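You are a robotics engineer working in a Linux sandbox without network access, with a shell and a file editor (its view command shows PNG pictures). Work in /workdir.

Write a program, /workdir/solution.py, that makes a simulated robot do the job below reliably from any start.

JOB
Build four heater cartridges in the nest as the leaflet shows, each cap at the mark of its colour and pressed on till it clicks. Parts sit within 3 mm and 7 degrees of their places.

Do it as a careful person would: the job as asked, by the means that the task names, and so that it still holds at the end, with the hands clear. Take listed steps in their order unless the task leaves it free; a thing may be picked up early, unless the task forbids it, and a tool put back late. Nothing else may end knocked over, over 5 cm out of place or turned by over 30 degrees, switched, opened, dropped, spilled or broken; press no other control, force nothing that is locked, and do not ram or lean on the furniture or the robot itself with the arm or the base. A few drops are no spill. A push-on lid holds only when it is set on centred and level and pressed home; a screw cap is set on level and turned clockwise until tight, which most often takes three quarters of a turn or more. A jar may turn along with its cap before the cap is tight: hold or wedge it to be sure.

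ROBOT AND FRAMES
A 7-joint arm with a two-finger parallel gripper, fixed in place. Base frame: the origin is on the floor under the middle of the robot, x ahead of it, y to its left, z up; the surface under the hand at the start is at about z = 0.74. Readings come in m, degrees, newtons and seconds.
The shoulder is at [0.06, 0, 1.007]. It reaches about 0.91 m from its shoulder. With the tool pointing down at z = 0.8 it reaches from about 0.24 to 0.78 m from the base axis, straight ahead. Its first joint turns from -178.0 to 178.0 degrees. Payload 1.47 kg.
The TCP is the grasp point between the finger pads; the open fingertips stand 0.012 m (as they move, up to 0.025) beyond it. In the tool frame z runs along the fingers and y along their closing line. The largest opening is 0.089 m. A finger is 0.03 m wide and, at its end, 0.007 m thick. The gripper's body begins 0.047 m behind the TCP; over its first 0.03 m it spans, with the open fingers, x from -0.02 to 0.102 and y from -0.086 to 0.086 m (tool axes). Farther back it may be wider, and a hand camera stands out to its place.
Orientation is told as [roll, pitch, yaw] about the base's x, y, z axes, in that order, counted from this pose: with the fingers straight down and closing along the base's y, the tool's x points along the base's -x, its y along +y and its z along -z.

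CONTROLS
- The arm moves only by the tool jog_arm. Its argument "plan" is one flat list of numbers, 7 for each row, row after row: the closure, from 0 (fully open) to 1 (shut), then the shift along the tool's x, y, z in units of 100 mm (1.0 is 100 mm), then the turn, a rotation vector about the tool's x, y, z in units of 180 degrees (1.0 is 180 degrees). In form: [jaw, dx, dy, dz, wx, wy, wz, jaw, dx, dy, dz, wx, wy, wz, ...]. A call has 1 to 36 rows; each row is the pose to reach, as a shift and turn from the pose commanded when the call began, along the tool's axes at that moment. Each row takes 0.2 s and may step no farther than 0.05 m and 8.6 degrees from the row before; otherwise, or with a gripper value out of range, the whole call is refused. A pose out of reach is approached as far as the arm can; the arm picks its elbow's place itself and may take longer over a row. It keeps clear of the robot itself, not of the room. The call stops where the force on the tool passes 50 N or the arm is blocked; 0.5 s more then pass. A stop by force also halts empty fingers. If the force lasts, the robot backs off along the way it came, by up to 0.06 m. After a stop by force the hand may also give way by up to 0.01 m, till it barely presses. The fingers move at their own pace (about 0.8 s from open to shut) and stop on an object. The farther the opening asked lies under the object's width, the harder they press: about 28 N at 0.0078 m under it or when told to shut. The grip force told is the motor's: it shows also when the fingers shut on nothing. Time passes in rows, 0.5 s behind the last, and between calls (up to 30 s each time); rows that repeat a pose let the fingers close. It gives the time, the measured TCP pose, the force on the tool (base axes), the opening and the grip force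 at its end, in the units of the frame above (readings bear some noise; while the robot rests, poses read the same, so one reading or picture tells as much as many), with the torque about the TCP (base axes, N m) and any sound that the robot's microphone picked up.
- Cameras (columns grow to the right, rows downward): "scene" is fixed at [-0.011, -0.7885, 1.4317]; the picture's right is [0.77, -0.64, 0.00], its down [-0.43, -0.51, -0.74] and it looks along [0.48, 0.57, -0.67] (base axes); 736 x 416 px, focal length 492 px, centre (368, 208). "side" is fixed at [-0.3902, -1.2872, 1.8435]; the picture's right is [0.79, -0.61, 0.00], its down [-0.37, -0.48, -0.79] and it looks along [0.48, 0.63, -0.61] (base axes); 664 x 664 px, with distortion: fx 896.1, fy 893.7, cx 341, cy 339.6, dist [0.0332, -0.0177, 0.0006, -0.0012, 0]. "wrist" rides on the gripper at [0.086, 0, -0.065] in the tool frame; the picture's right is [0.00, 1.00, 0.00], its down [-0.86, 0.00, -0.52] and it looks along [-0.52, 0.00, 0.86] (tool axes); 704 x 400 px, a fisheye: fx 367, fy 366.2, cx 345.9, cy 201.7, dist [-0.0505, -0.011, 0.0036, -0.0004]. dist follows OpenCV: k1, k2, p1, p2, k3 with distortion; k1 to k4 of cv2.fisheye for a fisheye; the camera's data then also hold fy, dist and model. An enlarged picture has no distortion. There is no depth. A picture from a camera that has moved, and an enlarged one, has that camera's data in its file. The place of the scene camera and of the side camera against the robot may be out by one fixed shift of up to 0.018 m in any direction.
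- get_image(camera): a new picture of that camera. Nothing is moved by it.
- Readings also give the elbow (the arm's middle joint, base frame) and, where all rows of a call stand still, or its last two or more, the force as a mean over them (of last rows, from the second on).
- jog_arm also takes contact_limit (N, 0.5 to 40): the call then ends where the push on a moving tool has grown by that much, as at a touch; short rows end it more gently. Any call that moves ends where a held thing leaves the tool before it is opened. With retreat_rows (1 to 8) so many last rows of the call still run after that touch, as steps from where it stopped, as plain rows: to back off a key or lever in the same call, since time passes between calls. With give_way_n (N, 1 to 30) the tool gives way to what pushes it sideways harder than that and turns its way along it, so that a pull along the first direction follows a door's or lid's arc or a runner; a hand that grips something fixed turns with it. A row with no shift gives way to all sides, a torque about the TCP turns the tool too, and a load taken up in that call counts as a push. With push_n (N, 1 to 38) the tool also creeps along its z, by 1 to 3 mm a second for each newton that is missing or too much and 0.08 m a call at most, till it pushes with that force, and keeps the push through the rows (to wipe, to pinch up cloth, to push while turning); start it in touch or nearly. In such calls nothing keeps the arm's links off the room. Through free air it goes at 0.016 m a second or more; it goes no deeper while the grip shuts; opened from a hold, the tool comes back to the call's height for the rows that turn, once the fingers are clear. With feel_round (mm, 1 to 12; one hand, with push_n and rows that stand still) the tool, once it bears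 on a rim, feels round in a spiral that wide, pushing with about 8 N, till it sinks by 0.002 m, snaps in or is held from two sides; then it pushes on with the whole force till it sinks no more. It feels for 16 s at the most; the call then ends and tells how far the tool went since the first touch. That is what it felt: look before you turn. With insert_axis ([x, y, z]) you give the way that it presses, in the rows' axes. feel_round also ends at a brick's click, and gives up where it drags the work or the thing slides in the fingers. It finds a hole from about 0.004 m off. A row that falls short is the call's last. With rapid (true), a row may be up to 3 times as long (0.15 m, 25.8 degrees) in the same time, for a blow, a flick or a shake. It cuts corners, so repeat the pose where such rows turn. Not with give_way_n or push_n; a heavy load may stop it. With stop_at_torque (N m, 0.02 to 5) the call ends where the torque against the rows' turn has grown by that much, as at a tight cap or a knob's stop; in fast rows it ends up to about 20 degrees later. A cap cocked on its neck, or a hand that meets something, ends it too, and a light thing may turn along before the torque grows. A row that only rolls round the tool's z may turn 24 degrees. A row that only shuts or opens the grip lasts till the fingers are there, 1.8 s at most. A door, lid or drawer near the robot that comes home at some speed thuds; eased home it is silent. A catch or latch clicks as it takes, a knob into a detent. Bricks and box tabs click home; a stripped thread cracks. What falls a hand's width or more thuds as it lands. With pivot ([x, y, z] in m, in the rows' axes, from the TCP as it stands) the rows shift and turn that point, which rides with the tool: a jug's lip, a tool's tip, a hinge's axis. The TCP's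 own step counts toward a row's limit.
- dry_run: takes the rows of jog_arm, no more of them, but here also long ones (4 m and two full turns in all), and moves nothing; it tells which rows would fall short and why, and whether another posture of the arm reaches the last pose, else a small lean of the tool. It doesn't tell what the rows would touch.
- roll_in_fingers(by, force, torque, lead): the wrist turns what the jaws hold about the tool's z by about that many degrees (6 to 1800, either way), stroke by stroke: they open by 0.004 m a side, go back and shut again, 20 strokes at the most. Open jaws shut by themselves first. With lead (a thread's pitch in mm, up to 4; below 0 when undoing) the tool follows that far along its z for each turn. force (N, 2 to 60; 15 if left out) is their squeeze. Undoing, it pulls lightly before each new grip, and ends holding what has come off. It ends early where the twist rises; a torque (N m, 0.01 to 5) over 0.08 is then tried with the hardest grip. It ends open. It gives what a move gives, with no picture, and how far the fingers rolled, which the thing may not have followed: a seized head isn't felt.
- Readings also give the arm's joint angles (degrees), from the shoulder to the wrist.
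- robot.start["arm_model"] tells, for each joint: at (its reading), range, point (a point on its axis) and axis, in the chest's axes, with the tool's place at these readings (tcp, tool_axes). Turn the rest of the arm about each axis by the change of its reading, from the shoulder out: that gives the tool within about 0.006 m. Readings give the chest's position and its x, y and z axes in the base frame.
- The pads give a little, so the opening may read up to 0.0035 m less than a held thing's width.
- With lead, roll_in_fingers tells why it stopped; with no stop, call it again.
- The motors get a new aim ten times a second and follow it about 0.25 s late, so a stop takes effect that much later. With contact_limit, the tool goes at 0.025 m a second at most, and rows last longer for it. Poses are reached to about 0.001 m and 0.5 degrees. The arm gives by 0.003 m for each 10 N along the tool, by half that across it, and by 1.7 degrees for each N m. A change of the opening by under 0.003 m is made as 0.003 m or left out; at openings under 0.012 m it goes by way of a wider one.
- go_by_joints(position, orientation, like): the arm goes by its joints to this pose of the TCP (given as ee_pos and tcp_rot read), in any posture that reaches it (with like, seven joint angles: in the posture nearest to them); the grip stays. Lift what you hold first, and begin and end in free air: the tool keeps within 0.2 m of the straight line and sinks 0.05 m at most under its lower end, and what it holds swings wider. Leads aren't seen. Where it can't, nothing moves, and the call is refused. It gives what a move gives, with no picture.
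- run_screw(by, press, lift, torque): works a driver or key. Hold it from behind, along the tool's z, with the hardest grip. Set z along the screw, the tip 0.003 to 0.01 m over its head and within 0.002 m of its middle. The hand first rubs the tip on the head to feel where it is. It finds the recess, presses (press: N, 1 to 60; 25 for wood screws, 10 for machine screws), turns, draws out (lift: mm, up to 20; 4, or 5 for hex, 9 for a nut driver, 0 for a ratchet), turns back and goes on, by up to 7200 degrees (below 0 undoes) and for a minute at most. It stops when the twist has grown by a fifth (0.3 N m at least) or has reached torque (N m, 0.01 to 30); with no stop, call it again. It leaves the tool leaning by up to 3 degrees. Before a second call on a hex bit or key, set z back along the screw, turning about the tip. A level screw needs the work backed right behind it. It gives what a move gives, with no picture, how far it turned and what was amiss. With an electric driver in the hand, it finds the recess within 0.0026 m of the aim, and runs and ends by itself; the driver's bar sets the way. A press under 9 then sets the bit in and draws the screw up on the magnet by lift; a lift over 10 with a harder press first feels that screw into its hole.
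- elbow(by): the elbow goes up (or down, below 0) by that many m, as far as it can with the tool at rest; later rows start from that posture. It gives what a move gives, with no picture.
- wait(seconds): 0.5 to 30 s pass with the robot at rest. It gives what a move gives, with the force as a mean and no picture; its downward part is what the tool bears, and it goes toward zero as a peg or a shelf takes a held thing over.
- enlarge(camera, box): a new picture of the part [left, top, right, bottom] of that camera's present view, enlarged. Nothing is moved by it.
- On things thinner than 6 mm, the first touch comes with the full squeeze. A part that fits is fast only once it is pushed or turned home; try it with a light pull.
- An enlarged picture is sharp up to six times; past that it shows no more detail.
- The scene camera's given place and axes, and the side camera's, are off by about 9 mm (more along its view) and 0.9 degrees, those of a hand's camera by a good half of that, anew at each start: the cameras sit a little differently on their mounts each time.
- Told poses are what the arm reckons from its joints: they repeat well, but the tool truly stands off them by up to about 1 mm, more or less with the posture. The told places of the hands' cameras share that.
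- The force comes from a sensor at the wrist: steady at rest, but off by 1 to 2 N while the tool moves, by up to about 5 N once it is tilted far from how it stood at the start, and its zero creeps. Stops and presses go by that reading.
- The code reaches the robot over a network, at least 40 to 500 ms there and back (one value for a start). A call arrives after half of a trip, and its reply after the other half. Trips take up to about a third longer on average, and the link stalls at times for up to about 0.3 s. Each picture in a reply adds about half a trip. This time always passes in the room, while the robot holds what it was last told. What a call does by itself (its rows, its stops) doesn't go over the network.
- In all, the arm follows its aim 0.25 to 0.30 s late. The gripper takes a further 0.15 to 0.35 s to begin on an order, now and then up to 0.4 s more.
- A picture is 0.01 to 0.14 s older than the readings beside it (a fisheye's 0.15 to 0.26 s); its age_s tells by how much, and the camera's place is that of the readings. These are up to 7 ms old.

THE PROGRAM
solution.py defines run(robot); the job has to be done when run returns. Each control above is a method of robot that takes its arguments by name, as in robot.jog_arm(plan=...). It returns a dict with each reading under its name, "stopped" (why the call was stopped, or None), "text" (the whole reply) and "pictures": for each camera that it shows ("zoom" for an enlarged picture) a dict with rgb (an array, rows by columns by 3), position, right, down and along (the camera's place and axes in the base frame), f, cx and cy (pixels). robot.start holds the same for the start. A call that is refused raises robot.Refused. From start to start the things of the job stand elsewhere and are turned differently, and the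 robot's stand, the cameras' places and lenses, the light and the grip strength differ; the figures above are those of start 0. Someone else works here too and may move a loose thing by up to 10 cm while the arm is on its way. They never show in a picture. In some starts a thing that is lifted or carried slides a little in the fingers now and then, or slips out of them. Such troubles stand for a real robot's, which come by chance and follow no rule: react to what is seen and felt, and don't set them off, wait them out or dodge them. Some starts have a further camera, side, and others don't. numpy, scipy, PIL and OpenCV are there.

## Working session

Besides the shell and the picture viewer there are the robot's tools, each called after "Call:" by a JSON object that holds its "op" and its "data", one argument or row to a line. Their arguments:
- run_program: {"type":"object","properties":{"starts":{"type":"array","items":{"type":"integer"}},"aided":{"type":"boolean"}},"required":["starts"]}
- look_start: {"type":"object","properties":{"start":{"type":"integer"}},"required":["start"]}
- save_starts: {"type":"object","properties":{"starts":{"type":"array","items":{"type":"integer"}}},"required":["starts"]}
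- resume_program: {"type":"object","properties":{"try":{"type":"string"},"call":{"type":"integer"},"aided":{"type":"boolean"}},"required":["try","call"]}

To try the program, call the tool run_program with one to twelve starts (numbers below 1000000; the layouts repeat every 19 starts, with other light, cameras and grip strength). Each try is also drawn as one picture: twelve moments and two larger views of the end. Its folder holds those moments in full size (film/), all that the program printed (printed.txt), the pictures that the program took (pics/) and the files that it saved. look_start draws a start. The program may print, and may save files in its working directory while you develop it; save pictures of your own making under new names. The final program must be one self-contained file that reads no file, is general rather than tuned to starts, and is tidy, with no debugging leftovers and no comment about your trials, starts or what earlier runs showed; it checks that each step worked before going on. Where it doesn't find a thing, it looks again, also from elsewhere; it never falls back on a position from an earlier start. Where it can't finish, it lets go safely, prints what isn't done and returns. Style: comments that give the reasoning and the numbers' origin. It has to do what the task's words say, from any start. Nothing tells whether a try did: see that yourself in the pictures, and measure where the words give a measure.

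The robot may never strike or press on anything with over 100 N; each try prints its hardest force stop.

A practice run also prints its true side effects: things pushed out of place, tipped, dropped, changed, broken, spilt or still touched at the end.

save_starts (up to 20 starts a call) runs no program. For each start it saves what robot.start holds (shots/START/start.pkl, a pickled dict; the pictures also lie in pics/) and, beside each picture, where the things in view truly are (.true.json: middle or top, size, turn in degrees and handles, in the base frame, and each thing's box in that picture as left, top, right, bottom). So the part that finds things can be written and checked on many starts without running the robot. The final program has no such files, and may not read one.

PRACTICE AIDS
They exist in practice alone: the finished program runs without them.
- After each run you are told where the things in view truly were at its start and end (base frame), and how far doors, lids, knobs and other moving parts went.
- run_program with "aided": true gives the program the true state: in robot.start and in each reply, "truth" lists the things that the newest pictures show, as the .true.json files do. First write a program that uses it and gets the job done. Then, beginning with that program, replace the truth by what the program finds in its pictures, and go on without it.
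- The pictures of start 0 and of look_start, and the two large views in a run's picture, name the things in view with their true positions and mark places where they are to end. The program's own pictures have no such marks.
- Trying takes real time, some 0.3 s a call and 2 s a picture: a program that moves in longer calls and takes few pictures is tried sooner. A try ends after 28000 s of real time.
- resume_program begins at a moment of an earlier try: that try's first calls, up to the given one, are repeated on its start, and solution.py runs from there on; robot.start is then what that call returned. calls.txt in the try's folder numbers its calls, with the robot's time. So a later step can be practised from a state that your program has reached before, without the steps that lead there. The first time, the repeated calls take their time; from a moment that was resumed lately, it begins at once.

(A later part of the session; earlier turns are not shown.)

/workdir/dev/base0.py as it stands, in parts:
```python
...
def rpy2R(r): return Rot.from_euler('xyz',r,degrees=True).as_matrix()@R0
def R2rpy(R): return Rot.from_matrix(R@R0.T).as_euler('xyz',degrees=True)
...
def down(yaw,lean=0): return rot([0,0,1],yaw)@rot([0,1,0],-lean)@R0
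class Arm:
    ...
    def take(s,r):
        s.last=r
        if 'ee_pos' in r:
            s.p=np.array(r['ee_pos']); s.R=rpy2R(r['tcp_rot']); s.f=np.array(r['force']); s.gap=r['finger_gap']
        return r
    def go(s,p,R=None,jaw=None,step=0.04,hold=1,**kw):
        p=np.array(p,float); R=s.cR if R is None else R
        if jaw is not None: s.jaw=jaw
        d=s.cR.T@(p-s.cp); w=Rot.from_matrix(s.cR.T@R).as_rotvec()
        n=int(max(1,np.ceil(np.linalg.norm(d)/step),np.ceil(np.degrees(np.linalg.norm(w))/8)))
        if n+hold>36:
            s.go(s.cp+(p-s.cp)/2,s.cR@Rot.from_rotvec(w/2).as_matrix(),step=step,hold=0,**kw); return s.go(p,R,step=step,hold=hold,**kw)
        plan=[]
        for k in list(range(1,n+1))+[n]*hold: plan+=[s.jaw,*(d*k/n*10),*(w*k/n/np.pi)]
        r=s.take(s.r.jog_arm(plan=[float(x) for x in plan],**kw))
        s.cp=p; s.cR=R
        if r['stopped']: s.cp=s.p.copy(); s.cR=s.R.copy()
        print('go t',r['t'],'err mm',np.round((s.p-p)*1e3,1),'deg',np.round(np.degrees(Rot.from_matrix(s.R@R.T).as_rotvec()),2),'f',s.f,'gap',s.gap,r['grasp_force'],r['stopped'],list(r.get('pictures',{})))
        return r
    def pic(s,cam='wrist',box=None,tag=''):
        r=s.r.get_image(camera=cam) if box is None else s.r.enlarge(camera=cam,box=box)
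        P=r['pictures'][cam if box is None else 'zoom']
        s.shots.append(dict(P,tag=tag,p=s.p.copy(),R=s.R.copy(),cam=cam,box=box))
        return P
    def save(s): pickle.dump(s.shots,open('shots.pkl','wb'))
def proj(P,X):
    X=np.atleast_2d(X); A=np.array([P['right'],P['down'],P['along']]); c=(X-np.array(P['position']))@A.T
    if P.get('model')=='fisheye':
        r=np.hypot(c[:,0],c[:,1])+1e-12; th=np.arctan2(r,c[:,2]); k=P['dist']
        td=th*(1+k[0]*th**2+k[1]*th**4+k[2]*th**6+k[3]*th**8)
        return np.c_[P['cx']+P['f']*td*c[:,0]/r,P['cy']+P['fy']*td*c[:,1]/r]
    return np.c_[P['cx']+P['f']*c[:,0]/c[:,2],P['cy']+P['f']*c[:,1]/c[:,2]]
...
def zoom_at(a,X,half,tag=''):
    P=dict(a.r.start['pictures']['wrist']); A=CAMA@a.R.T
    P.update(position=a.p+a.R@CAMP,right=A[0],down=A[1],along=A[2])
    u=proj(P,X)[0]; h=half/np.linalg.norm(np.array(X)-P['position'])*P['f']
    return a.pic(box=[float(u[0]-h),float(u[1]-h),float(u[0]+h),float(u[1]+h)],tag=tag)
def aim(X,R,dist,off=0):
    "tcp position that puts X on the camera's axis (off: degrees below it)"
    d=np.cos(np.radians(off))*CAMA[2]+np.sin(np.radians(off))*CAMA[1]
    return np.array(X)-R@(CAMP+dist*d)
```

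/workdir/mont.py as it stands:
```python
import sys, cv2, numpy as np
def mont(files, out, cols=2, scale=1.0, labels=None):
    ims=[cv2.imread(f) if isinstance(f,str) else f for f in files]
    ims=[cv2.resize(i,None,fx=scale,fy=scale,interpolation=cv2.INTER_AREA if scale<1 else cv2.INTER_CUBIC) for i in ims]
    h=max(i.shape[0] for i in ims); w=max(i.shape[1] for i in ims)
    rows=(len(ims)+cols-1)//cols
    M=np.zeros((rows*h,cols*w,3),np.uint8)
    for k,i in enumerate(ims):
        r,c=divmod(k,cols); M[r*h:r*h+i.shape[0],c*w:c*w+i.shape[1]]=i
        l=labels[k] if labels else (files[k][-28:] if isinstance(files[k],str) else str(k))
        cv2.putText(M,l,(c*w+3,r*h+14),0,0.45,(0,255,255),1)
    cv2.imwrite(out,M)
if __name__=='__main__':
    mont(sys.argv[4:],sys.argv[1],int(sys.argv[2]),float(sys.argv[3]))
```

```bash
cd /workdir; python3 - <<'EOF'
exec(open('dev/base0.py').read())
import json
for s in range(19):
  for q in (s,s+19):
    d=pickle.load(open(f'shots/{q}/start.pkl','rb'));P=d['pictures']['wrist']; R=rpy2R(d['tcp_rot'])
    t=json.load(open(f'shots/{q}/pics/000_scene.true.json'))['things']
    u=[x['centre'][:2] for x in t if 'unit' in x['name']]
    S=d['pictures']['scene']
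    print(q,d['ee_pos'],u[:2],len(u),''.join(k[1] for k in d['pictures']),(R.T@(np.array(P['position'])-d['ee_pos'])*1e3).round(1),P['f'],P['rgb'].shape[:2],S['position'].round(2),S['f'],S.get('model'))
EOF
cat > dev/e2.py <<'EOF'
def run(robot):
    a=Arm(robot)
    N=np.array([0.48,-0.178,0.77])
    for yaw,lean,dist,off in [(0,0,0.26,0),(0,-25,0.22,0),(0,20,0.24,0),(50,0,0.26,0),(95,-15,0.27,-5),(140,-10,0.27,-5),(180,-15,0.27,-5),(90,10,0.27,0),(0,-10,0.18,-10)]:
        R=down(yaw,lean); a.go(aim(N,R,dist,off),R,hold=2); a.pic(tag='cal')
    # bore
    B=[0.488,-0.148,0.77]
    for lean in (-25,10):
        R=down(0,lean); a.go(aim(B,R,0.16,-10),R); zoom_at(a,B,0.026,'bore')
    T=robot.start['truth']
    def th(n,i): return np.array([t['centre'] for t in T if n in t['name']][i])
    for n,i,dz,half in [('unit',1,0,0.05),('contact',0,0,0.025),('wick',3,0.02,0.03),('shell',3,0.02,0.03)]:
        X=th(n,i)+[0,0,dz]
        for yaw,lean,off in [(0,-15,-16),(0,15,0)] if n!='unit' else [(0,-15,-16),(45,15,0),(120,15,0)]:
            R=down(yaw,lean); p=aim(X,R,0.17,off); p[2]=max(p[2],X[2]+0.045); a.go(a.cp+[0,0,max(0,0.9-a.cp[2])]); a.go([p[0],p[1],0.9],R); a.go(p,R); zoom_at(a,X,half,n)
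    a.go(a.cp+[0,0,0.08])
    R=down(0,-15); a.go(aim([0.43,-0.5,0.75],R,0.3,-5),R); a.pic(tag='tray')
    a.save()
EOF
cat dev/base0.py dev/e2.py > solution.py
```

```text
0 [0.4605, 0.0416, 1.0021] [[0.435, -0.156], [0.375, -0.304]] 4 cri [ 86.9  -0.4 -65.1] 367.0 (400, 704) [-0.01 -0.79  1.43] 492.1 None
19 [0.3528, -0.3513, 1.0243] [[0.435, -0.156], [0.375, -0.304]] 4 cri [ 86.7  -0.6 -64.1] 367.0 (400, 704) [ 0.63 -0.11  1.84] 571.5 None
1 [0.1517, 0.4917, 1.0705] [[0.451, 0.423], [0.65, 0.317]] 4 cri [ 85.9   0.6 -64.6] 367.0 (400, 704) [0.28 0.13 1.76] 571.5 None
20 [0.3469, 0.1419, 1.0461] [[0.451, 0.423], [0.65, 0.317]] 4 cri [ 85.6   0.3 -64.8] 367.0 (400, 704) [0.31 0.16 1.77] 571.5 None
2 [0.4546, 0.2812, 0.9862] [[0.316, -0.1], [0.596, -0.097]] 4 cri [ 85.6   0.3 -64.9] 367.0 (400, 704) [ 0.15 -0.27  1.78] 532.7 None
21 [0.4188, 0.2197, 1.036] [[0.316, -0.1], [0.596, -0.097]] 4 cri [ 87.    0.6 -64.9] 367.0 (400, 704) [ 0.21 -0.26  1.8 ] 510.9 None
3 [0.449, 0.0046, 1.0158] [[0.691, -0.358], [0.447, -0.544]] 4 cri [ 86.8  -0.3 -64.8] 367.0 (400, 704) [0.67 0.04 1.8 ] 571.5 None
22 [0.4411, -0.254, 1.0723] [[0.691, -0.358], [0.447, -0.544]] 4 cri [ 85.9   0.8 -64.9] 367.0 (400, 704) [ 0.14 -0.07  1.78] 571.5 None
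4 [0.4042, 0.1525, 1.0598] [[0.834, 0.306], [0.852, 0.254]] 4 cri [ 86.4  -0.9 -65. ] 367.0 (400, 704) [0.36 0.12 1.78] 479.3 None
23 [0.1613, 0.3927, 1.0254] [[0.834, 0.306], [0.852, 0.254]] 4 cri [ 86.    0.8 -65. ] 367.0 (400, 704) [0.41 0.12 1.79] 508.8 None
5 [0.4904, -0.2096, 0.989] [[0.591, -0.09], [0.683, -0.423]] 4 cri [ 86.5  -0.6 -64.6] 367.0 (400, 704) [ 0.68 -0.23  1.86] 394.8 None
24 [0.4032, 0.2275, 1.0899] [[0.591, -0.09], [0.683, -0.423]] 4 cri [ 87.2  -0.3 -64.9] 367.0 (400, 704) [ 0.19 -0.24  1.84] 571.5 None
6 [0.39, 0.03, 1.0854] [[0.816, -0.077], [0.51, 0.021]] 4 cri [ 87.    0.3 -64.8] 367.0 (400, 704) [ 0.36 -0.01  1.8 ] 531.0 None
25 [0.3952, 0.0496, 1.0546] [[0.816, -0.077], [0.51, 0.021]] 4 cri [ 86.6   0.5 -64.8] 367.0 (400, 704) [0.4  0.06 1.82] 520.7 None
7 [0.4492, -0.179, 1.023] [[0.375, -0.037], [0.264, -0.399]] 4 cri [ 87.   -1.  -64.7] 367.0 (400, 704) [ 0.2  -0.12  1.78] 484.5 None
26 [0.4559, 0.0848, 1.0177] [[0.375, -0.037], [0.264, -0.399]] 4 cri [ 87.1   0.3 -64.9] 367.0 (400, 704) [ 0.75 -0.11  1.77] 541.0 None
8 [0.5195, -0.0387, 1.0458] [[0.314, -0.121], [0.38, -0.229]] 4 cri [ 85.2   0.  -65. ] 367.0 (400, 704) [ 0.18 -0.39  2.22] 571.5 None
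27 [0.5039, -0.0297, 1.063] [[0.314, -0.121], [0.38, -0.229]] 4 cri [ 87.3   0.2 -64.8] 367.0 (400, 704) [ 0.19 -0.09  1.87] 571.5 None
9 [0.3914, 0.0098, 1.0915] [[0.616, 0.391], [0.854, 0.193]] 4 cri [ 86.9   0.6 -64.7] 367.0 (400, 704) [ 0.4  -0.03  1.73] 493.6 None
28 [0.4443, 0.0727, 1.0603] [[0.616, 0.391], [0.854, 0.193]] 4 cri [ 86.3  -0.4 -64.7] 367.0 (400, 704) [0.42 0.08 1.77] 505.8 None
10 [0.3794, 0.2647, 1.0727] [[0.787, -0.101], [0.546, 0.273]] 4 cri [ 86.6  -0.3 -65.1] 367.0 (400, 704) [0.28 0.15 1.87] 448.9 None
29 [0.4692, 0.2548, 1.0149] [[0.787, -0.101], [0.546, 0.273]] 4 cri [ 85.8  -0.1 -65.1] 367.0 (400, 704) [-0.    0.08  2.14] 571.5 None
11 [0.4556, 0.0815, 1.0883] [[0.576, -0.06], [0.601, -0.148]] 4 cri [ 86.5   0.8 -64.8] 367.0 (400, 704) [ 0.57 -0.05  1.86] 571.5 None
30 [0.378, 0.2919, 0.9885] [[0.576, -0.06], [0.601, -0.148]] 4 cri [ 86.3  -0.9 -64.7] 367.0 (400, 704) [ 0.18 -0.1   1.82] 571.5 None
12 [0.4288, 0.0971, 1.0524] [[0.415, 0.194], [0.637, 0.197]] 4 cri [ 85.9   0.5 -65. ] 367.0 (400, 704) [0.32 0.07 1.82] 568.6 None
31 [0.402, 0.1831, 1.0892] [[0.415, 0.194], [0.637, 0.197]] 4 cri [ 87.2  -0.3 -64.9] 367.0 (400, 704) [0.24 0.13 1.81] 571.5 None
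13 [0.4204, 0.2768, 1.0872] [[0.586, -0.038], [0.495, -0.449]] 4 cri [ 85.7   0.4 -64.9] 367.0 (400, 704) [ 0.23 -0.17  1.81] 571.5 None
32 [0.4509, -0.2606, 1.0426] [[0.586, -0.038], [0.495, -0.449]] 4 cri [ 87.4   0.  -64.8] 367.0 (400, 704) [ 0.2  -0.14  1.77] 571.5 None
14 [0.0968, 0.4288, 0.9988] [[0.366, 0.171], [0.412, 0.051]] 4 cri [ 86.9   0.4 -64.9] 367.0 (400, 704) [0.29 0.03 1.75] 571.5 None
33 [0.3029, 0.3733, 1.0451] [[0.366, 0.171], [0.412, 0.051]] 4 cri [ 86.    0.8 -65. ] 367.0 (400, 704) [0.39 0.51 1.77] 571.5 None
15 [0.4581, 0.0071, 1.0463] [[0.418, 0.078], [0.653, 0.253]] 4 cri [ 86.8  -0.9 -64.9] 367.0 (400, 704) [0.56 0.39 1.83] 571.5 None
34 [0.4629, 0.0101, 1.0058] [[0.418, 0.078], [0.653, 0.253]] 4 cri [ 87.    0.7 -65. ] 367.0 (400, 704) [ 0.51 -0.17  1.77] 520.5 None
16 [0.0486, 0.4459, 0.9938] [[0.555, 0.364], [0.51, 0.165]] 4 cri [ 86.4  -1.1 -64.9] 367.0 (400, 704) [0.13 0.29 1.77] 571.5 None
35 [0.3658, 0.1373, 1.0827] [[0.555, 0.365], [0.51, 0.165]] 4 cri [ 86.    0.7 -65. ] 367.0 (400, 704) [ 0.33 -0.02  1.77] 507.2 None
17 [0.4817, 0.055, 1.0644] [[0.408, 0.168], [0.499, 0.149]] 4 cri [ 86.8   1.1 -64.9] 367.0 (400, 704) [0.52 0.37 1.83] 571.5 None
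36 [0.0531, 0.4262, 1.09] [[0.408, 0.168], [0.499, 0.149]] 4 cri [ 86.7  -0.5 -64.9] 367.0 (400, 704) [0.43 0.4  1.83] 571.5 None
18 [0.4566, 0.1639, 1.0305] [[0.476, 0.22], [0.715, 0.188]] 4 cri [ 86.9   0.5 -64.8] 367.0 (400, 704) [0.35 0.12 1.76] 543.2 None
37 [0.3831, 0.3344, 1.0755] [[0.476, 0.22], [0.715, 0.188]] 4 cri [ 86.5   1.1 -64.6] 367.0 (400, 704) [0.3  0.24 1.77] 571.5 None
```

Call:
{"op": "run_program", "data": {
  "starts": [0],
  "aided": true
}}

```text
start 0: the program crashed; ended at 23 s after 20 calls; force stops 0; side effects: none; picture: runs/005_start0/film.png
truly, at the start (base frame, m): large shell middle [0.473, 0.223, 0.775], turned -97.0 degrees; large wick middle [0.397, 0.232, 0.766], turned -97.0 degrees; large unit middle [0.435, -0.156, 0.75], turned -172.0 degrees; brass contact middle [0.359, -0.436, 0.75], turned -90.0 degrees; large shell middle [0.47, 0.169, 0.775], turned -97.0 degrees; large wick middle [0.387, 0.179, 0.766], turned -97.0 degrees; large unit middle [0.375, -0.304, 0.75], turned -101.0 degrees; brass contact middle [0.351, -0.49, 0.75], turned -90.0 degrees; large shell middle [0.456, 0.116, 0.775], turned -97.0 degrees; large wick middle [0.378, 0.126, 0.766], turned -97.0 degrees; large unit middle [0.408, -0.235, 0.75], turned 43.0 degrees; brass contact middle [0.355, -0.544, 0.75], turned -90.0 degrees; large shell middle [0.455, 0.062, 0.775], turned -97.0 degrees; large wick middle [0.378, 0.072, 0.766], turned -97.0 degrees; large unit middle [0.561, -0.306, 0.75], turned 179.0 degrees; brass contact middle [0.356, -0.598, 0.75], turned -90.0 degrees
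truly, at the end (base frame, m): large shell middle [0.473, 0.223, 0.775], turned -97.0 degrees; large wick middle [0.397, 0.232, 0.766], turned -97.0 degrees; large unit middle [0.435, -0.156, 0.75], turned -172.0 degrees; brass contact middle [0.359, -0.436, 0.75], turned -90.0 degrees; large shell middle [0.47, 0.169, 0.775], turned -97.0 degrees; large wick middle [0.387, 0.179, 0.766], turned -97.0 degrees; large unit middle [0.375, -0.304, 0.75], turned -101.0 degrees; brass contact middle [0.351, -0.49, 0.75], turned -90.0 degrees; large shell middle [0.456, 0.116, 0.775], turned -97.0 degrees; large wick middle [0.378, 0.126, 0.766], turned -97.0 degrees; large unit middle [0.408, -0.235, 0.75], turned 43.0 degrees; brass contact middle [0.355, -0.544, 0.75], turned -90.0 degrees; large shell middle [0.455, 0.062, 0.775], turned -97.0 degrees; large wick middle [0.378, 0.072, 0.766], turned -97.0 degrees; large unit middle [0.561, -0.306, 0.75], turned 179.0 degrees; brass contact middle [0.356, -0.598, 0.75], turned -90.0 degrees
go t 2.3 err mm [-0.4  0.1  0.2] deg [ 0.   0.  -0.1] f [-0.6  0.1  0. ] gap 0.0889 0.2 None []
go t 4.5 err mm [0.1 0.6 0.7] deg [-0.09 -0.    0.24] f [-0.2  0.   0.3] gap 0.0889 0.1 None []
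go t 7.3 err mm [-0.   0.5  0.2] deg [-0.19  0.3  -0.07] f [-0.9  0.   0.1] gap 0.0889 0.0 None []
go t 9.0 err mm [-32.6  22.9 -23.7] deg [  5.8  -11.5  -30.37] f [-0.4  0.3 -0.3] gap 0.0889 0.1 None []
go t 10.4 err mm [-60.  -26.6 -44.4] deg [ 23.09 -17.5  -73.37] f [-0.4  0.4  0. ] gap 0.0889 0.1 None []
go t 11.8 err mm [-62.6 -10.8 -45.1] deg [  25.68   -7.68 -117.59] f [ 0.1  0.  -0.6] gap 0.0889 0.1 None []
go t 13.0 err mm [-46.5 -10.4 -43.3] deg [  37.6     2.58 -155.18] f [-0.7  0.5 -0.2] gap 0.0889 0.0 None []
go t 16.9 err mm [-91.1 144.5 -51.7] deg [  37.71    2.81 -155.18] f [-0.4  0.2 -0.4] gap 0.0889 0.0 None []
go t 20.8 err mm [-110.8  -18.7  -59.5] deg [  37.62    2.78 -155.19] f [-0.4  0.4 -0.3] gap 0.0889 0.0 None []
go t 22.4 err mm [-141.3  -83.5  -68.8] deg [  37.29    2.6  -155.35] f [-0.5  0.4 -0.1] gap 0.0889 0.0 None []
Traceback (most recent call last):
  File "solution.py", line 62, in run
    R=down(0,lean); a.go(aim(B,R,0.16,-10),R); zoom_at(a,B,0.026,'bore')
                                               ~~~~~~~^^^^^^^^^^^^^^^^^^
  File "solution.py", line 49, in zoom_at
    return a.pic(box=[float(u[0]-h),float(u[1]-h),float(u[0]+h),float(u[1]+h)],tag=tag)
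           ~~~~~^^^^^^^^^^^^^^^^^^^^^^^^^^^^^^^^^^^^^^^^^^^^^^^^^^^^^^^^^^^^^^^^^^^^^^^
  File "solution.py", line 32, in pic
    r=s.r.get_image(camera=cam) if box is None else s.r.enlarge(camera=cam,box=box)
                                                    ~~~~~~~~~~~^^^^^^^^^^^^^^^^^^^^
Refused: -8.028738672520888 is not a number from 0 to 400
```

```bash
cd /workdir; cat >> dev/base0.py <<'EOF'
class Kin:
    def __init__(s,start):
        m=start['arm_model']; C=np.array(start['chest axes']).T; c=np.array(start['chest position'])
        s.q0=np.radians(m['at']); s.lim=np.radians(m['range']); s.pt=np.array(m['point'])@C.T+c
        ax=np.array(m['axis'])@C.T; s.ax=ax/np.linalg.norm(ax,axis=1)[:,None]
        s.tcp=C@np.array(m['tcp'])+c; s.R=Rot.from_matrix(C@np.array(m['tool_axes']).T).as_matrix()
    def fk(s,q):
        R=np.eye(3); t=np.zeros(3); P=[];A=[]
        for i in range(7):
            P.append(R@s.pt[i]+t); A.append(R@s.ax[i])
            Ri=Rot.from_rotvec(s.ax[i]*(q[i]-s.q0[i])).as_matrix()
            t=t+R@(s.pt[i]-Ri@s.pt[i]); R=R@Ri
        return R@s.tcp+t,R@s.R,np.array(P),np.array(A)
    def ik(s,p,R,q=None):
        az=np.arctan2(p[1],p[0]-0.06)
        if q is None:
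            x=R[:,0]; rel=(np.arctan2(x[1],x[0])-az+np.pi)%(2*np.pi)-np.pi
            q=np.array([az,0.3,0,1.5,0,1.2,np.clip(-rel,-3,3)])
        for it in range(60):
            pp,RR,P,A=s.fk(q); e=np.r_[p-pp,0.3*Rot.from_matrix(R@RR.T).as_rotvec()]
            J=np.vstack([np.cross(A,pp-P).T,0.3*A.T,[0,0,0.02,0,0,0,0]]); e2=np.r_[e,-0.02*q[2]*(it<45)]
            dq=np.linalg.solve(J.T@J+1e-4*np.eye(7),J.T@e2); q=np.clip(q+dq*min(1,0.4/np.abs(dq).max()),s.lim[:,0]+.02,s.lim[:,1]-.02)
        return q,np.linalg.norm(e)
def joints_to(a,p,R):
    q,e=Kin(a.r.start).ik(np.array(p),R); print('ik',np.degrees(q).round(),e)
    r=a.take(a.r.go_by_joints(position=[float(x) for x in p],orientation=[float(x) for x in R2rpy(R)],like=[float(x) for x in np.degrees(q)]))
    a.cp=np.array(p,float); a.cR=R; print('joints t',r['t'],r['joint angles'],np.round((a.p-p)*1e3,1),r['stopped'])
EOF
sed -i "s/,list(r.get('pictures',{})))/,r['joint angles'])/" dev/base0.py
cat > dev/e2.py <<'EOF'
def run(robot):
    a=Arm(robot)
    N=np.array([0.48,-0.178,0.77])
    joints_to(a,[0.45,-0.15,1.0],down(180))
    for yaw,lean,dist,off in [(0,0,0.26,0),(0,-25,0.22,0),(0,20,0.24,0),(50,0,0.26,0),(95,-15,0.27,-5),(140,-10,0.27,-5),(70,10,0.27,0),(0,-10,0.18,-10),(-60,-10,0.25,-10),(-130,-10,0.25,-10),(-60,10,0.25,0)]:
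        R=down(160+yaw,lean); a.go(aim(N,R,dist,off),R,hold=2); P=a.pic(tag='cal'); print((a.R.T@(P['position']-a.p)*1e3).round(1))
    # bore
    B=[0.488,-0.148,0.77]
    for lean in (-25,10):
        R=down(160,lean); a.go(aim(B,R,0.16,-10),R); zoom_at(a,B,0.026,'bore')
    T=robot.start['truth']
    def th(n,i): return np.array([t['centre'] for t in T if n in t['name']][i])
    for n,i,dz,half in [('unit',1,0,0.05),('contact',0,0,0.025),('wick',3,0.02,0.03),('shell',3,0.02,0.03)]:
        X=th(n,i)+[0,0,dz]
        for yaw,lean,off in [(0,-15,-16),(0,15,0)] if n!='unit' else [(0,-15,-12),(45,15,0),(-60,15,0)]:
            R=down(160+yaw,lean); p=aim(X,R,0.17,off); p[2]=max(p[2],X[2]+0.05); a.go(a.cp+[0,0,max(0,0.9-a.cp[2])]); a.go([p[0],p[1],0.9],R); a.go(p,R); zoom_at(a,X,half,n)
    a.go(a.cp+[0,0,0.08])
    R=down(160,-15); a.go(aim([0.43,-0.5,0.75],R,0.3,-5),R); a.pic(tag='tray')
    a.save()
EOF
cat dev/base0.py dev/e2.py > solution.py
```

```text
(no output)
```

Call:
{"op": "run_program", "data": {
  "starts": [0],
  "aided": true
}}

```text
start 0: the program ran to its end; ended at 96 s after 66 calls; force stops 0; side effects: none; picture: runs/006_start0/film.png
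truly, at the start (base frame, m): large shell middle [0.473, 0.223, 0.775], turned -97.0 degrees; large wick middle [0.397, 0.232, 0.766], turned -97.0 degrees; large unit middle [0.435, -0.156, 0.75], turned -172.0 degrees; brass contact middle [0.359, -0.436, 0.75], turned -90.0 degrees; large shell middle [0.47, 0.169, 0.775], turned -97.0 degrees; large wick middle [0.387, 0.179, 0.766], turned -97.0 degrees; large unit middle [0.375, -0.304, 0.75], turned -101.0 degrees; brass contact middle [0.351, -0.49, 0.75], turned -90.0 degrees; large shell middle [0.456, 0.116, 0.775], turned -97.0 degrees; large wick middle [0.378, 0.126, 0.766], turned -97.0 degrees; large unit middle [0.408, -0.235, 0.75], turned 43.0 degrees; brass contact middle [0.355, -0.544, 0.75], turned -90.0 degrees; large shell middle [0.455, 0.062, 0.775], turned -97.0 degrees; large wick middle [0.378, 0.072, 0.766], turned -97.0 degrees; large unit middle [0.561, -0.306, 0.75], turned 179.0 degrees; brass contact middle [0.356, -0.598, 0.75], turned -90.0 degrees
truly, at the end (base frame, m): large shell middle [0.473, 0.223, 0.775], turned -97.0 degrees; large wick middle [0.397, 0.232, 0.766], turned -97.0 degrees; large unit middle [0.435, -0.156, 0.75], turned -172.0 degrees; brass contact middle [0.359, -0.436, 0.75], turned -90.0 degrees; large shell middle [0.47, 0.169, 0.775], turned -97.0 degrees; large wick middle [0.387, 0.179, 0.766], turned -97.0 degrees; large unit middle [0.375, -0.304, 0.75], turned -101.0 degrees; brass contact middle [0.351, -0.49, 0.75], turned -90.0 degrees; large shell middle [0.456, 0.116, 0.775], turned -97.0 degrees; large wick middle [0.378, 0.126, 0.766], turned -97.0 degrees; large unit middle [0.408, -0.235, 0.75], turned 43.0 degrees; brass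 contact middle [0.355, -0.544, 0.75], turned -90.0 degrees; large shell middle [0.455, 0.062, 0.775], turned -97.0 degrees; large wick middle [0.378, 0.072, 0.766], turned -97.0 degrees; large unit middle [0.561, -0.306, 0.75], turned 179.0 degrees; brass contact middle [0.356, -0.598, 0.75], turned -90.0 degrees
0.03 -0.13] f [-0.5  0.  -0.7] gap 0.0889 0.1 None [-53.4, 7.5, -8.9, 135.6, 24.3, 27.8, -62.6]
go t 66.2 err mm [-0.2 -0.3  0.3] deg [-0.09  0.03 -0.13] f [-0.4  0.6 -0.2] gap 0.0889 0.0 None [-52.7, -0.5, -10.7, 132.8, 16.5, 37.8, -55.5]
go t 68.0 err mm [ 0.4 -0.2 -0.5] deg [ 0.15 -0.16 -0.05] f [-0.1  0.3  0.2] gap 0.0889 0.1 None [-47.5, 28.5, -4.6, 88.2, -5.5, 76.3, -29.9]
go t 69.3 err mm [ 0.1 -0.  -0.2] deg [ 0.2  -0.29 -0.08] f [-0.4  0.1 -0.2] gap 0.0889 0.1 None [-47.4, 33.3, -4.8, 93.1, -5.3, 66.6, -29.1]
go t 71.1 err mm [ 0.5 -0.   0. ] deg [ 0.08 -0.35 -0.05] f [-0.3  0.1  0.2] gap 0.0889 0.1 None [-47.0, 28.4, -5.2, 88.3, -5.2, 76.1, -30.1]
go t 74.9 err mm [-0.1  0.3  0.4] deg [-0.12 -0.06  0.17] f [-0.4 -0.1 -0.3] gap 0.0889 0.1 None [-1.2, -53.5, 32.8, 168.9, 20.8, 49.7, 30.0]
go t 76.0 err mm [-0.5  0.1 -0. ] deg [-0.09  0.03  0.17] f [-0.2  0.1 -0.1] gap 0.0889 0.0 None [-0.6, -49.0, 35.5, 172.0, 22.7, 42.4, 30.9]
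go t 77.6 err mm [-0.4 -0.1  0.4] deg [0.  0.  0.2] f [-0.7 -0.1 -0.5] gap 0.0889 0.1 None [-1.0, -53.4, 32.5, 169.0, 20.6, 49.6, 30.1]
go t 79.3 err mm [ 0.1 -0.7  0.4] deg [0.12 0.06 0.17] f [-0.2  0.3 -0.2] gap 0.0889 0.0 None [-17.2, -9.2, 23.1, 136.0, 10.9, 66.6, 19.5]
go t 80.5 err mm [-0.4  0.3 -0.2] deg [ 0.09 -0.03  0.17] f [-0.2  0.1  0.1] gap 0.0889 0.0 None [-16.8, -5.3, 23.5, 139.0, 10.1, 59.8, 20.0]
go t 82.2 err mm [-0.4 -0.2  0.3] deg [ 0.06 -0.13  0.17] f [-0.3  0.1 -0.2] gap 0.0889 0.1 None [-16.7, -9.4, 22.7, 136.2, 10.9, 66.5, 19.6]
go t 84.0 err mm [-0.7  0.2  0.3] deg [ 0.06 -0.13  0.13] f [-0.7 -0.1 -0.3] gap 0.0889 0.1 None [-12.3, -33.1, 32.9, 159.0, 13.2, 38.1, 28.3]
go t 85.2 err mm [-0.5 -0.   0.2] deg [ 0.09 -0.03  0.13] f [-0.1  0.2 -0.2] gap 0.0889 0.0 None [-13.0, -30.0, 34.6, 160.8, 12.9, 33.4, 29.4]
go t 86.7 err mm [ 0.3 -0.2  0.4] deg [ 0.06 -0.13  0.13] f [-0.5  0.  -0.2] gap 0.0889 0.1 None [-12.2, -32.8, 32.8, 158.9, 13.0, 38.0, 28.4]
go t 88.4 err mm [ 0.2 -0.4  0.1] deg [ 0.09 -0.03  0.07] f [-0.5  0.  -0.1] gap 0.0889 0.0 None [-22.0, 6.0, 26.9, 120.4, 4.0, 67.9, 23.1]
go t 89.6 err mm [-0.7 -0.   0. ] deg [ 0.09 -0.03  0.07] f [-0.2  0.  -0.2] gap 0.0889 0.0 None [-21.4, 8.4, 26.6, 122.7, 3.0, 63.4, 23.6]
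go t 91.2 err mm [-0.5  0.3  0.5] deg [ 0.06 -0.13  0.07] f [-0.2  0.1 -0.1] gap 0.0889 0.1 None [-21.6, 2.1, 26.1, 115.4, 5.5, 76.3, 22.6]
go t 95.2 err mm [-0.3 -0.4  0.1] deg [ 0.09 -0.03  0.13] f [-0.3  0.3 -0.3] gap 0.0889 0.1 None [-55.6, 19.6, -1.3, 96.7, 12.0, 52.3, -43.3]
```

```bash
cd /workdir; head -28 runs/006_start0/printed.txt | cut -c1-170; python3 - <<'EOF'
import pickle,cv2
from mont import mont
S=pickle.load(open('runs/006_start0/shots.pkl','rb'))
z=[s for s in S if s['box']]
mont([s['rgb'][...,::-1].copy() for s in z],'/tmp/a.png',4,0.55,[s['tag'] for s in z])
EOF
```

```text
ik [-21. -11.  -0. 123.  -0.  68. -21.] 3.4177208834335704e-16
joints t 3.2 [-21.5, -11.0, 0.3, 123.1, 0.3, 67.8, -21.2] [ 0.1 -0.5  0.5] None
go t 4.9 err mm [ 0.1 -0.1  0.1] deg [ 0.   0.  -0.1] f [-0.5  0.3  0. ] gap 0.0889 0.0 None [-22.3, 8.7, -0.4, 113.1, 0.0, 58.3, -2.6]
[ 85.7   0.6 -64.7]
go t 7.3 err mm [-0.  -0.2 -0.1] deg [ 0.09 -0.03 -0.06] f [-1.  -0.1 -0.1] gap 0.0889 0.0 None [-21.2, -13.8, -2.0, 155.1, 4.2, 13.8, -7.1]
[ 86.    0.6 -65.3]
go t 10.0 err mm [-0.3  0.1 -0.5] deg [ 0.09 -0.03 -0.03] f [0.  0.2 0.2] gap 0.0889 0.2 None [-21.7, 34.3, -0.7, 80.5, -0.3, 85.3, -2.3]
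[ 85.5   0.5 -65. ]
go t 12.9 err mm [ 0.4 -0.6  0. ] deg [ 0.14 -0.04  0.1 ] f [-0.2  0.1  0.2] gap 0.0889 0.1 None [-24.6, 5.6, 6.1, 117.1, -0.6, 57.4, -48.2]
[ 85.3   0.1 -64.8]
go t 15.5 err mm [ 0.2 -0.2 -0. ] deg [-0.1   0.03  0.1 ] f [-0.5  0.1 -0.1] gap 0.0889 0.1 None [-32.4, 2.0, 1.1, 117.6, 15.7, 65.5, -113.6]
[ 85.7  -0.8 -65. ]
go t 18.2 err mm [-0.2 -0.2 -0.2] deg [ 0.14 -0.04 -0.02] f [-0.5  0.1 -0.1] gap 0.0889 0.1 None [-29.7, 4.6, 4.1, 113.1, 5.7, 70.6, -147.9]
[ 86.2  -1.  -64.8]
go t 21.7 err mm [-0.   0.3  0. ] deg [ 0.08 -0.06  0.  ] f [-0.3  0.  -0.3] gap 0.0889 0.0 None [-16.8, 9.2, 7.0, 112.4, -10.8, 63.9, -54.6]
[ 85.3  -0.2 -64.8]
go t 25.3 err mm [-0.7 -0.4  0.1] deg [ 0.19 -0.07  0.03] f [-0.2  0.2 -0.2] gap 0.0889 0.1 None [-23.4, -7.2, -0.2, 146.1, 1.4, 31.2, -4.7]
[ 86.2   0.7 -64.6]
go t 28.4 err mm [-0.5  0.   0. ] deg [ 0.02 -0.1   0.12] f [-0.2  0.1 -0.2] gap 0.0889 0.0 None [-26.8, -6.5, 10.2, 130.7, -9.9, 51.4, 69.1]
[ 86.7   1.  -64.7]
go t 31.9 err mm [0.1 0.1 0.2] deg [-0.  0.  0.] f [-0.2  0.1 -0.1] gap 0.0889 0.1 None [-26.1, 7.4, 9.4, 112.2, -9.2, 67.6, 137.4]
[ 87.2  -0.1 -64.9]
go t 35.4 err mm [-0.2 -0.2 -0.2] deg [-0.12  0.08  0.12] f [-0.5  0.1  0. ] gap 0.0889 0.1 None [-45.4, 13.7, 13.8, 109.2, 4.6, 64.3, 45.9]
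[ 86.6   1.  -64.9]
go t 38.6 err mm [-0.3  0.4  0.3] deg [-0.05  0.12  0.16] f [-0.1  0.3 -0.3] gap 0.0889 0.0 None [-28.2, -9.5, 12.7, 164.4, 12.5, 0.1, -7.8]
go t 40.9 err mm [-0.  -0.4 -0.4] deg [ 0.06 -0.13 -0.12] f [-0.6  0.3  0.2] gap 0.0889 0.2 None [-35.6, 10.1, 16.9, 122.6, -3.1, 57.7, 3.3]
go t 42.6 err mm [ 0.3 -0.1  0.3] deg [ 0.06 -0.13 -0.12] f [-0.3  0.1  0. ] gap 0.0889 0.1 None [-35.5, 6.2, 16.8, 119.6, -1.7, 64.3, 2.3]
go t 44.9 err mm [-0.7 -0.3  0.2] deg [-0.03 -0.09 -0.1 ] f [-0.6  0.3 -0.3] gap 0.0889 0.0 None [-48.5, -18.6, -1.5, 151.8, 12.4, 34.3, -39.3]
```

View /tmp/a.png

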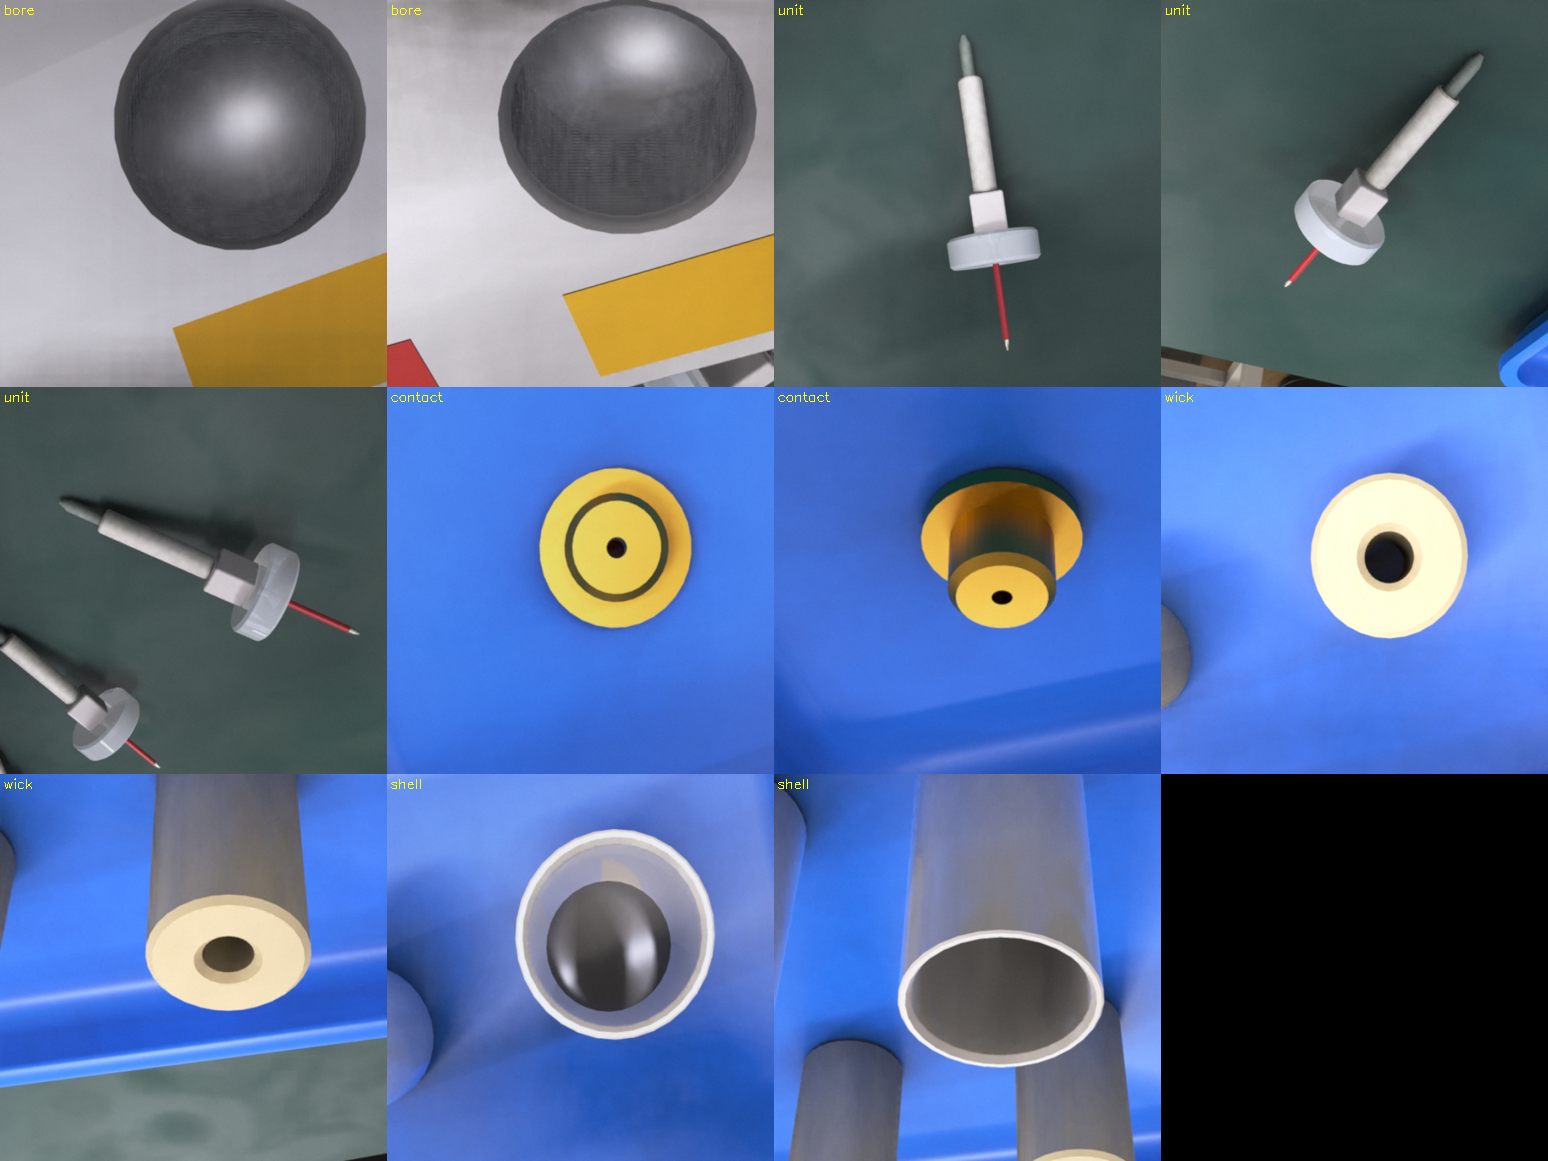

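```bash
cd /workdir; cat > dev/cal0.py <<'EOF'
exec(open('/workdir/dev/base0.py').read())
from scipy.optimize import least_squares
import sys
np.set_printoptions(suppress=True,linewidth=150)
S=pickle.load(open(sys.argv[1] if len(sys.argv)>1 else 'runs/006_start0/shots.pkl','rb'))
def fix(P,x):
    A=np.array([P['right'],P['down'],P['along']]); Rt=A.T@CAMA; Rt=Rot.from_matrix(Rt).as_matrix()
    A2=CAMA@Rot.from_rotvec(x[3:6]).as_matrix().T@Rt.T
    return dict(P,position=P['position']+Rt@x[:3],right=A2[0],down=A2[1],along=A2[2])
def ortho(P,c,z,half,res,yaw=0):
    n=int(2*half[0]/res); m=int(2*half[1]/res); u,v=np.meshgrid((np.arange(n)+.5)*res-half[0],(np.arange(m)+.5)*res-half[1])
    cy,sy=np.cos(yaw),np.sin(yaw)
    X=np.c_[c[0]+cy*u.ravel()+sy*v.ravel(),c[1]+sy*u.ravel()-cy*v.ravel(),np.full(u.size,z)]
    uv=proj(P,X).astype(np.float32).reshape(m,n,2)-0.5
    return cv2.remap(P['rgb'],uv[...,0],uv[...,1],cv2.INTER_LINEAR),X.reshape(m,n,3)
cal=[s for s in S if s['tag']=='cal']
HUE=dict(red=0,yellow=23,green=65,blue=112)
x=np.zeros(6); zt=0.77
for it in range(3):
    obs=[]
    for i,P0 in enumerate(cal):
        P=fix(P0,x); im,X=ortho(P,[0.475,-0.17],zt,(0.05,0.13),0.0003); hsv=cv2.cvtColor(im,cv2.COLOR_RGB2HSV).astype(int)
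        for k,(n,h) in enumerate(HUE.items()):
            m=((np.abs((hsv[...,0]-h+90)%180-90)<14)&(hsv[...,1]>110)&(hsv[...,2]>40)).astype(np.uint8)
            N,L,st,ce=cv2.connectedComponentsWithStats(m)
            for j in range(1,N):
                if 400e-6<st[j,4]*0.0003**2<750e-6 and st[j,0]>0 and st[j,1]>0:
                    M=(L==j).astype(np.uint8); inner=cv2.erode(M,np.ones((11,11))); D=cv2.dilate(M,np.ones((9,9)))
                    f=im.astype(float); ch=f-f.mean(2,keepdims=True); c0=np.median(ch[inner>0],0); c1=np.median(ch[(cv2.dilate(M,np.ones((15,15)))-D)>0],0)
                    w=np.clip(((ch-c1)@(c0-c1)/np.sum((c0-c1)**2)-0.5)*2+0.5,0,1)*D
                    c=(X*w[...,None]).sum((0,1))/w.sum(); obs.append((i,k,proj(P,c)[0],c,w.sum()*0.3**2))
    def res(v): return np.concatenate([proj(fix(cal[i],v[:6]),v[6+3*k:9+3*k])[0]-uv for i,k,uv,_,_ in obs])
    v0=np.r_[x,np.concatenate([np.mean([o[3] for o in obs if o[1]==k],0) for k in range(4)])]
    r=least_squares(res,v0,loss='soft_l1',x_scale=1e-3); x=r.x[:6]; M=r.x[6:].reshape(4,3); zt=M[:,2].mean()
    print(len(obs),(x[:3]*1e3).round(2),np.degrees(x[3:]).round(2),np.sqrt(np.mean(r.fun**2)).round(3))
print(M.round(4),np.linalg.norm(np.diff(M,axis=0),axis=1), np.mean([o[4] for o in obs]))
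for i in range(len(cal)): print(i,[((o[3]-M[o[1]])[:2]*1e3).round(2).tolist() for o in obs if o[0]==i])
print('bias',[ ((s['position']-s['p']-s['R']@[0.0863,0,-0.0649])*1e3).round(1).tolist() for s in S[::2]])
pickle.dump((x,M),open('/tmp/cal.pkl','wb'))
d=M[3]-M[0]; im,_=ortho(fix(cal[1],x),M.mean(0)+[0.015,0,0],zt,(0.15,0.06),0.00025,np.arctan2(d[1],d[0])); cv2.imwrite('/tmp/a.png',im[...,::-1])
EOF
python3 dev/cal0.py
```

```text
41 [-7.03 -3.02  9.67] [ 0.7  -0.63 -0.09] 0.208
40 [-7.05 -2.98  9.7 ] [ 0.71 -0.63 -0.08] 0.208
40 [-7.05 -2.98  9.7 ] [ 0.7  -0.63 -0.08] 0.208
[[ 0.4621 -0.0941  0.7706]
 [ 0.4621 -0.1519  0.7706]
 [ 0.4621 -0.2096  0.7705]
 [ 0.4622 -0.2674  0.7707]] [0.05778338 0.05770694 0.05784996] 492.6107068582678
0 [[0.21, -0.12], [0.2, -0.07], [0.15, -0.16]]
1 [[-0.05, 0.31], [0.02, 0.17], [0.01, 0.31], [0.04, 0.08]]
2 [[-0.13, 0.08], [-0.09, 0.06], [-0.28, -0.35]]
3 [[0.13, 0.0], [0.14, 0.01], [0.31, -0.03], [0.26, 0.0]]
4 [[-0.32, 0.05], [-0.31, 0.01], [-0.31, 0.22], [-0.36, 0.22]]
5 [[0.15, -0.04], [0.04, -0.09], [0.02, -0.07], [-0.08, -0.14]]
6 [[-0.03, -0.12], [-0.02, -0.08], [0.04, -0.11], [0.03, -0.24]]
7 [[0.03, -0.11], [0.05, -0.11], [0.05, 0.01], [0.08, 0.01]]
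8 [[-0.02, -0.11], [-0.02, -0.06], [-0.04, -0.16]]
9 [[0.02, 0.19], [0.05, 0.15], [0.09, -0.04], [0.13, 0.03]]
10 [[-0.13, 0.08], [-0.18, 0.12], [-0.32, 0.21]]
bias [[-0.7, -0.3, -0.2], [-0.8, -0.3, 0.3], [-1.0, -0.4, -0.0], [-0.8, -0.7, 0.1], [-0.9, -0.6, -0.1], [-1.0, -0.4, 0.0], [-1.1, -0.3, 0.3], [-0.9, -0.4, 0.0], [-0.8, -0.5, 0.1], [-0.8, -0.8, -0.0], [-1.0, -0.2, 0.2], [-0.2, -0.3, 0.1]]
```

```bash
cd /workdir; cat > dev/geo.py <<'EOF'
src=open('/workdir/dev/cal0.py').read().split("cal=[s for")[0]; exec(src)
x,M=pickle.load(open('/tmp/cal.pkl','rb'))
Z=[fix(s,x) for s in S if s['box']]
def ray(P,uv):
    d=P['along']+P['right']*(uv[0]-P['cx'])/P['f']+P['down']*(uv[1]-P['cy'])/P['f']; return d/np.linalg.norm(d)
def tri(obs):
    A=0;b=0
    for P,uv in obs:
        d=ray(P,uv); Q=np.eye(3)-np.outer(d,d); A=A+Q; b=b+Q@P['position']
    return np.linalg.solve(A,b)
def U(k,u,v): return (Z[k],((u-387*(k%4))/0.55,(v-387*(k//4))/0.55))
def grid(im,half,res):
    im=im.copy()
    for mm in range(-50,51):
        p=int(round((half[0]+mm*1e-3)/res)); L=12 if mm%5==0 else 5
        if 0<=p<im.shape[1]:
            cv2.line(im,(p,im.shape[0]//2-L),(p,im.shape[0]//2+L),(255,0,255),1)
    return im
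out=[]
for name,a,b in [('contact',U(5,616,548),U(6,1002,597)),('wick',U(7,1389,556),U(8,228,954)),('shell',U(9,615,934),U(10,1001,998))]:
    c=tri([a,b]); print(name,c.round(4)); h=(0.0175,0.0175)
    out.append(grid(ortho(a[0],c,c[2],h,0.00007)[0],h,0.00007))
c=tri([U(0,240,121),U(1,627,116)]); print('bore',c); h=(0.0175,0.0175); out.append(grid(ortho(Z[0],c,0.77,h,0.00007)[0],h,0.00007))
tip=tri([U(2,964,34),U(3,1483,54),U(4,59,498)]); w=tri([U(2,1008,350),U(3,1285,287),U(4,360,634)])
print(tip,w,np.linalg.norm(tip-w),np.degrees(np.arcsin((w-tip)[2]/np.linalg.norm(tip-w))))
ax=(w-tip)/np.linalg.norm(w-tip); P=Z[2]; s=np.cross(ax,tip-P['position']); s/=np.linalg.norm(s)
res=0.00006; u,v=np.meshgrid(np.arange(1500)*res-0.002,(np.arange(500)-250)*res)
uv=proj(P,tip+u.reshape(-1,1)*ax+v.reshape(-1,1)*s).reshape(500,1500,2).astype(np.float32)-0.5
im=cv2.remap(P['rgb'],uv[...,0],uv[...,1],cv2.INTER_LINEAR)
for mm in range(0,88):
    p=int((mm*1e-3+0.002)/res); cv2.line(im,(p,250-(10 if mm%5==0 else 4)),(p,250),(255,0,255),1)
    if mm%5==0: cv2.putText(im,str(mm),(p-8,490),0,0.45,(255,255,0),1)
for mm in range(-14,15): p=int(250+mm*1e-3/res); cv2.line(im,(0,p),(25 if mm%5==0 else 10,p),(255,255,0),1)
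from mont import mont
top=np.hstack([cv2.resize(o,(375,375),interpolation=cv2.INTER_AREA) for o in out])
cv2.imwrite('/tmp/b.png',np.vstack([top,im])[...,::-1])
from scipy.ndimage import map_coordinates
def radial(P,c,rmax):
    r=np.arange(0,rmax,5e-5); th=np.linspace(0,2*np.pi,90,endpoint=False)
    X=c+np.stack([np.outer(np.cos(th),r),np.outer(np.sin(th),r),0*np.outer(th,r)],-1); uv=proj(P,X.reshape(-1,3))-0.5
    g=np.stack([map_coordinates(P['rgb'][...,k].astype(float),[uv[:,1],uv[:,0]],order=1).reshape(90,-1) for k in range(3)],-1).mean(0)
    d=np.linalg.norm(np.gradient(g,axis=0),axis=1); print([(round(r[i]*1e3,2),round(d[i],1)) for i in range(1,len(r)-1) if d[i]>d[i-1] and d[i]>=d[i+1] and d[i]>1.2])
np.set_printoptions(legacy='1.25')
for name,a,b in [('contact',U(5,616,548),U(6,1002,597)),('wick',U(7,1389,556),U(8,228,954)),('shell',U(9,615,934),U(10,1001,998))]:
    print(name); radial(a[0],tri([a,b]),0.017)
c[2]=0.77; radial(Z[0],c,0.02); print(c-M[1])
EOF
PYTHONPATH=. python3 dev/geo.py
```

```text
Traceback (most recent call last):
  File "/workdir/dev/geo.py", line 1, in <module>
    src=open('/workdir/dev/cal0.py').read().split("cal=[s for")[0]; exec(src)
                                                                    ~~~~^^^^^
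  File "<string>", line 1, in <module>
  File "<string>", line 1, in <module>
ModuleNotFoundError: No module named 'cv2'
```

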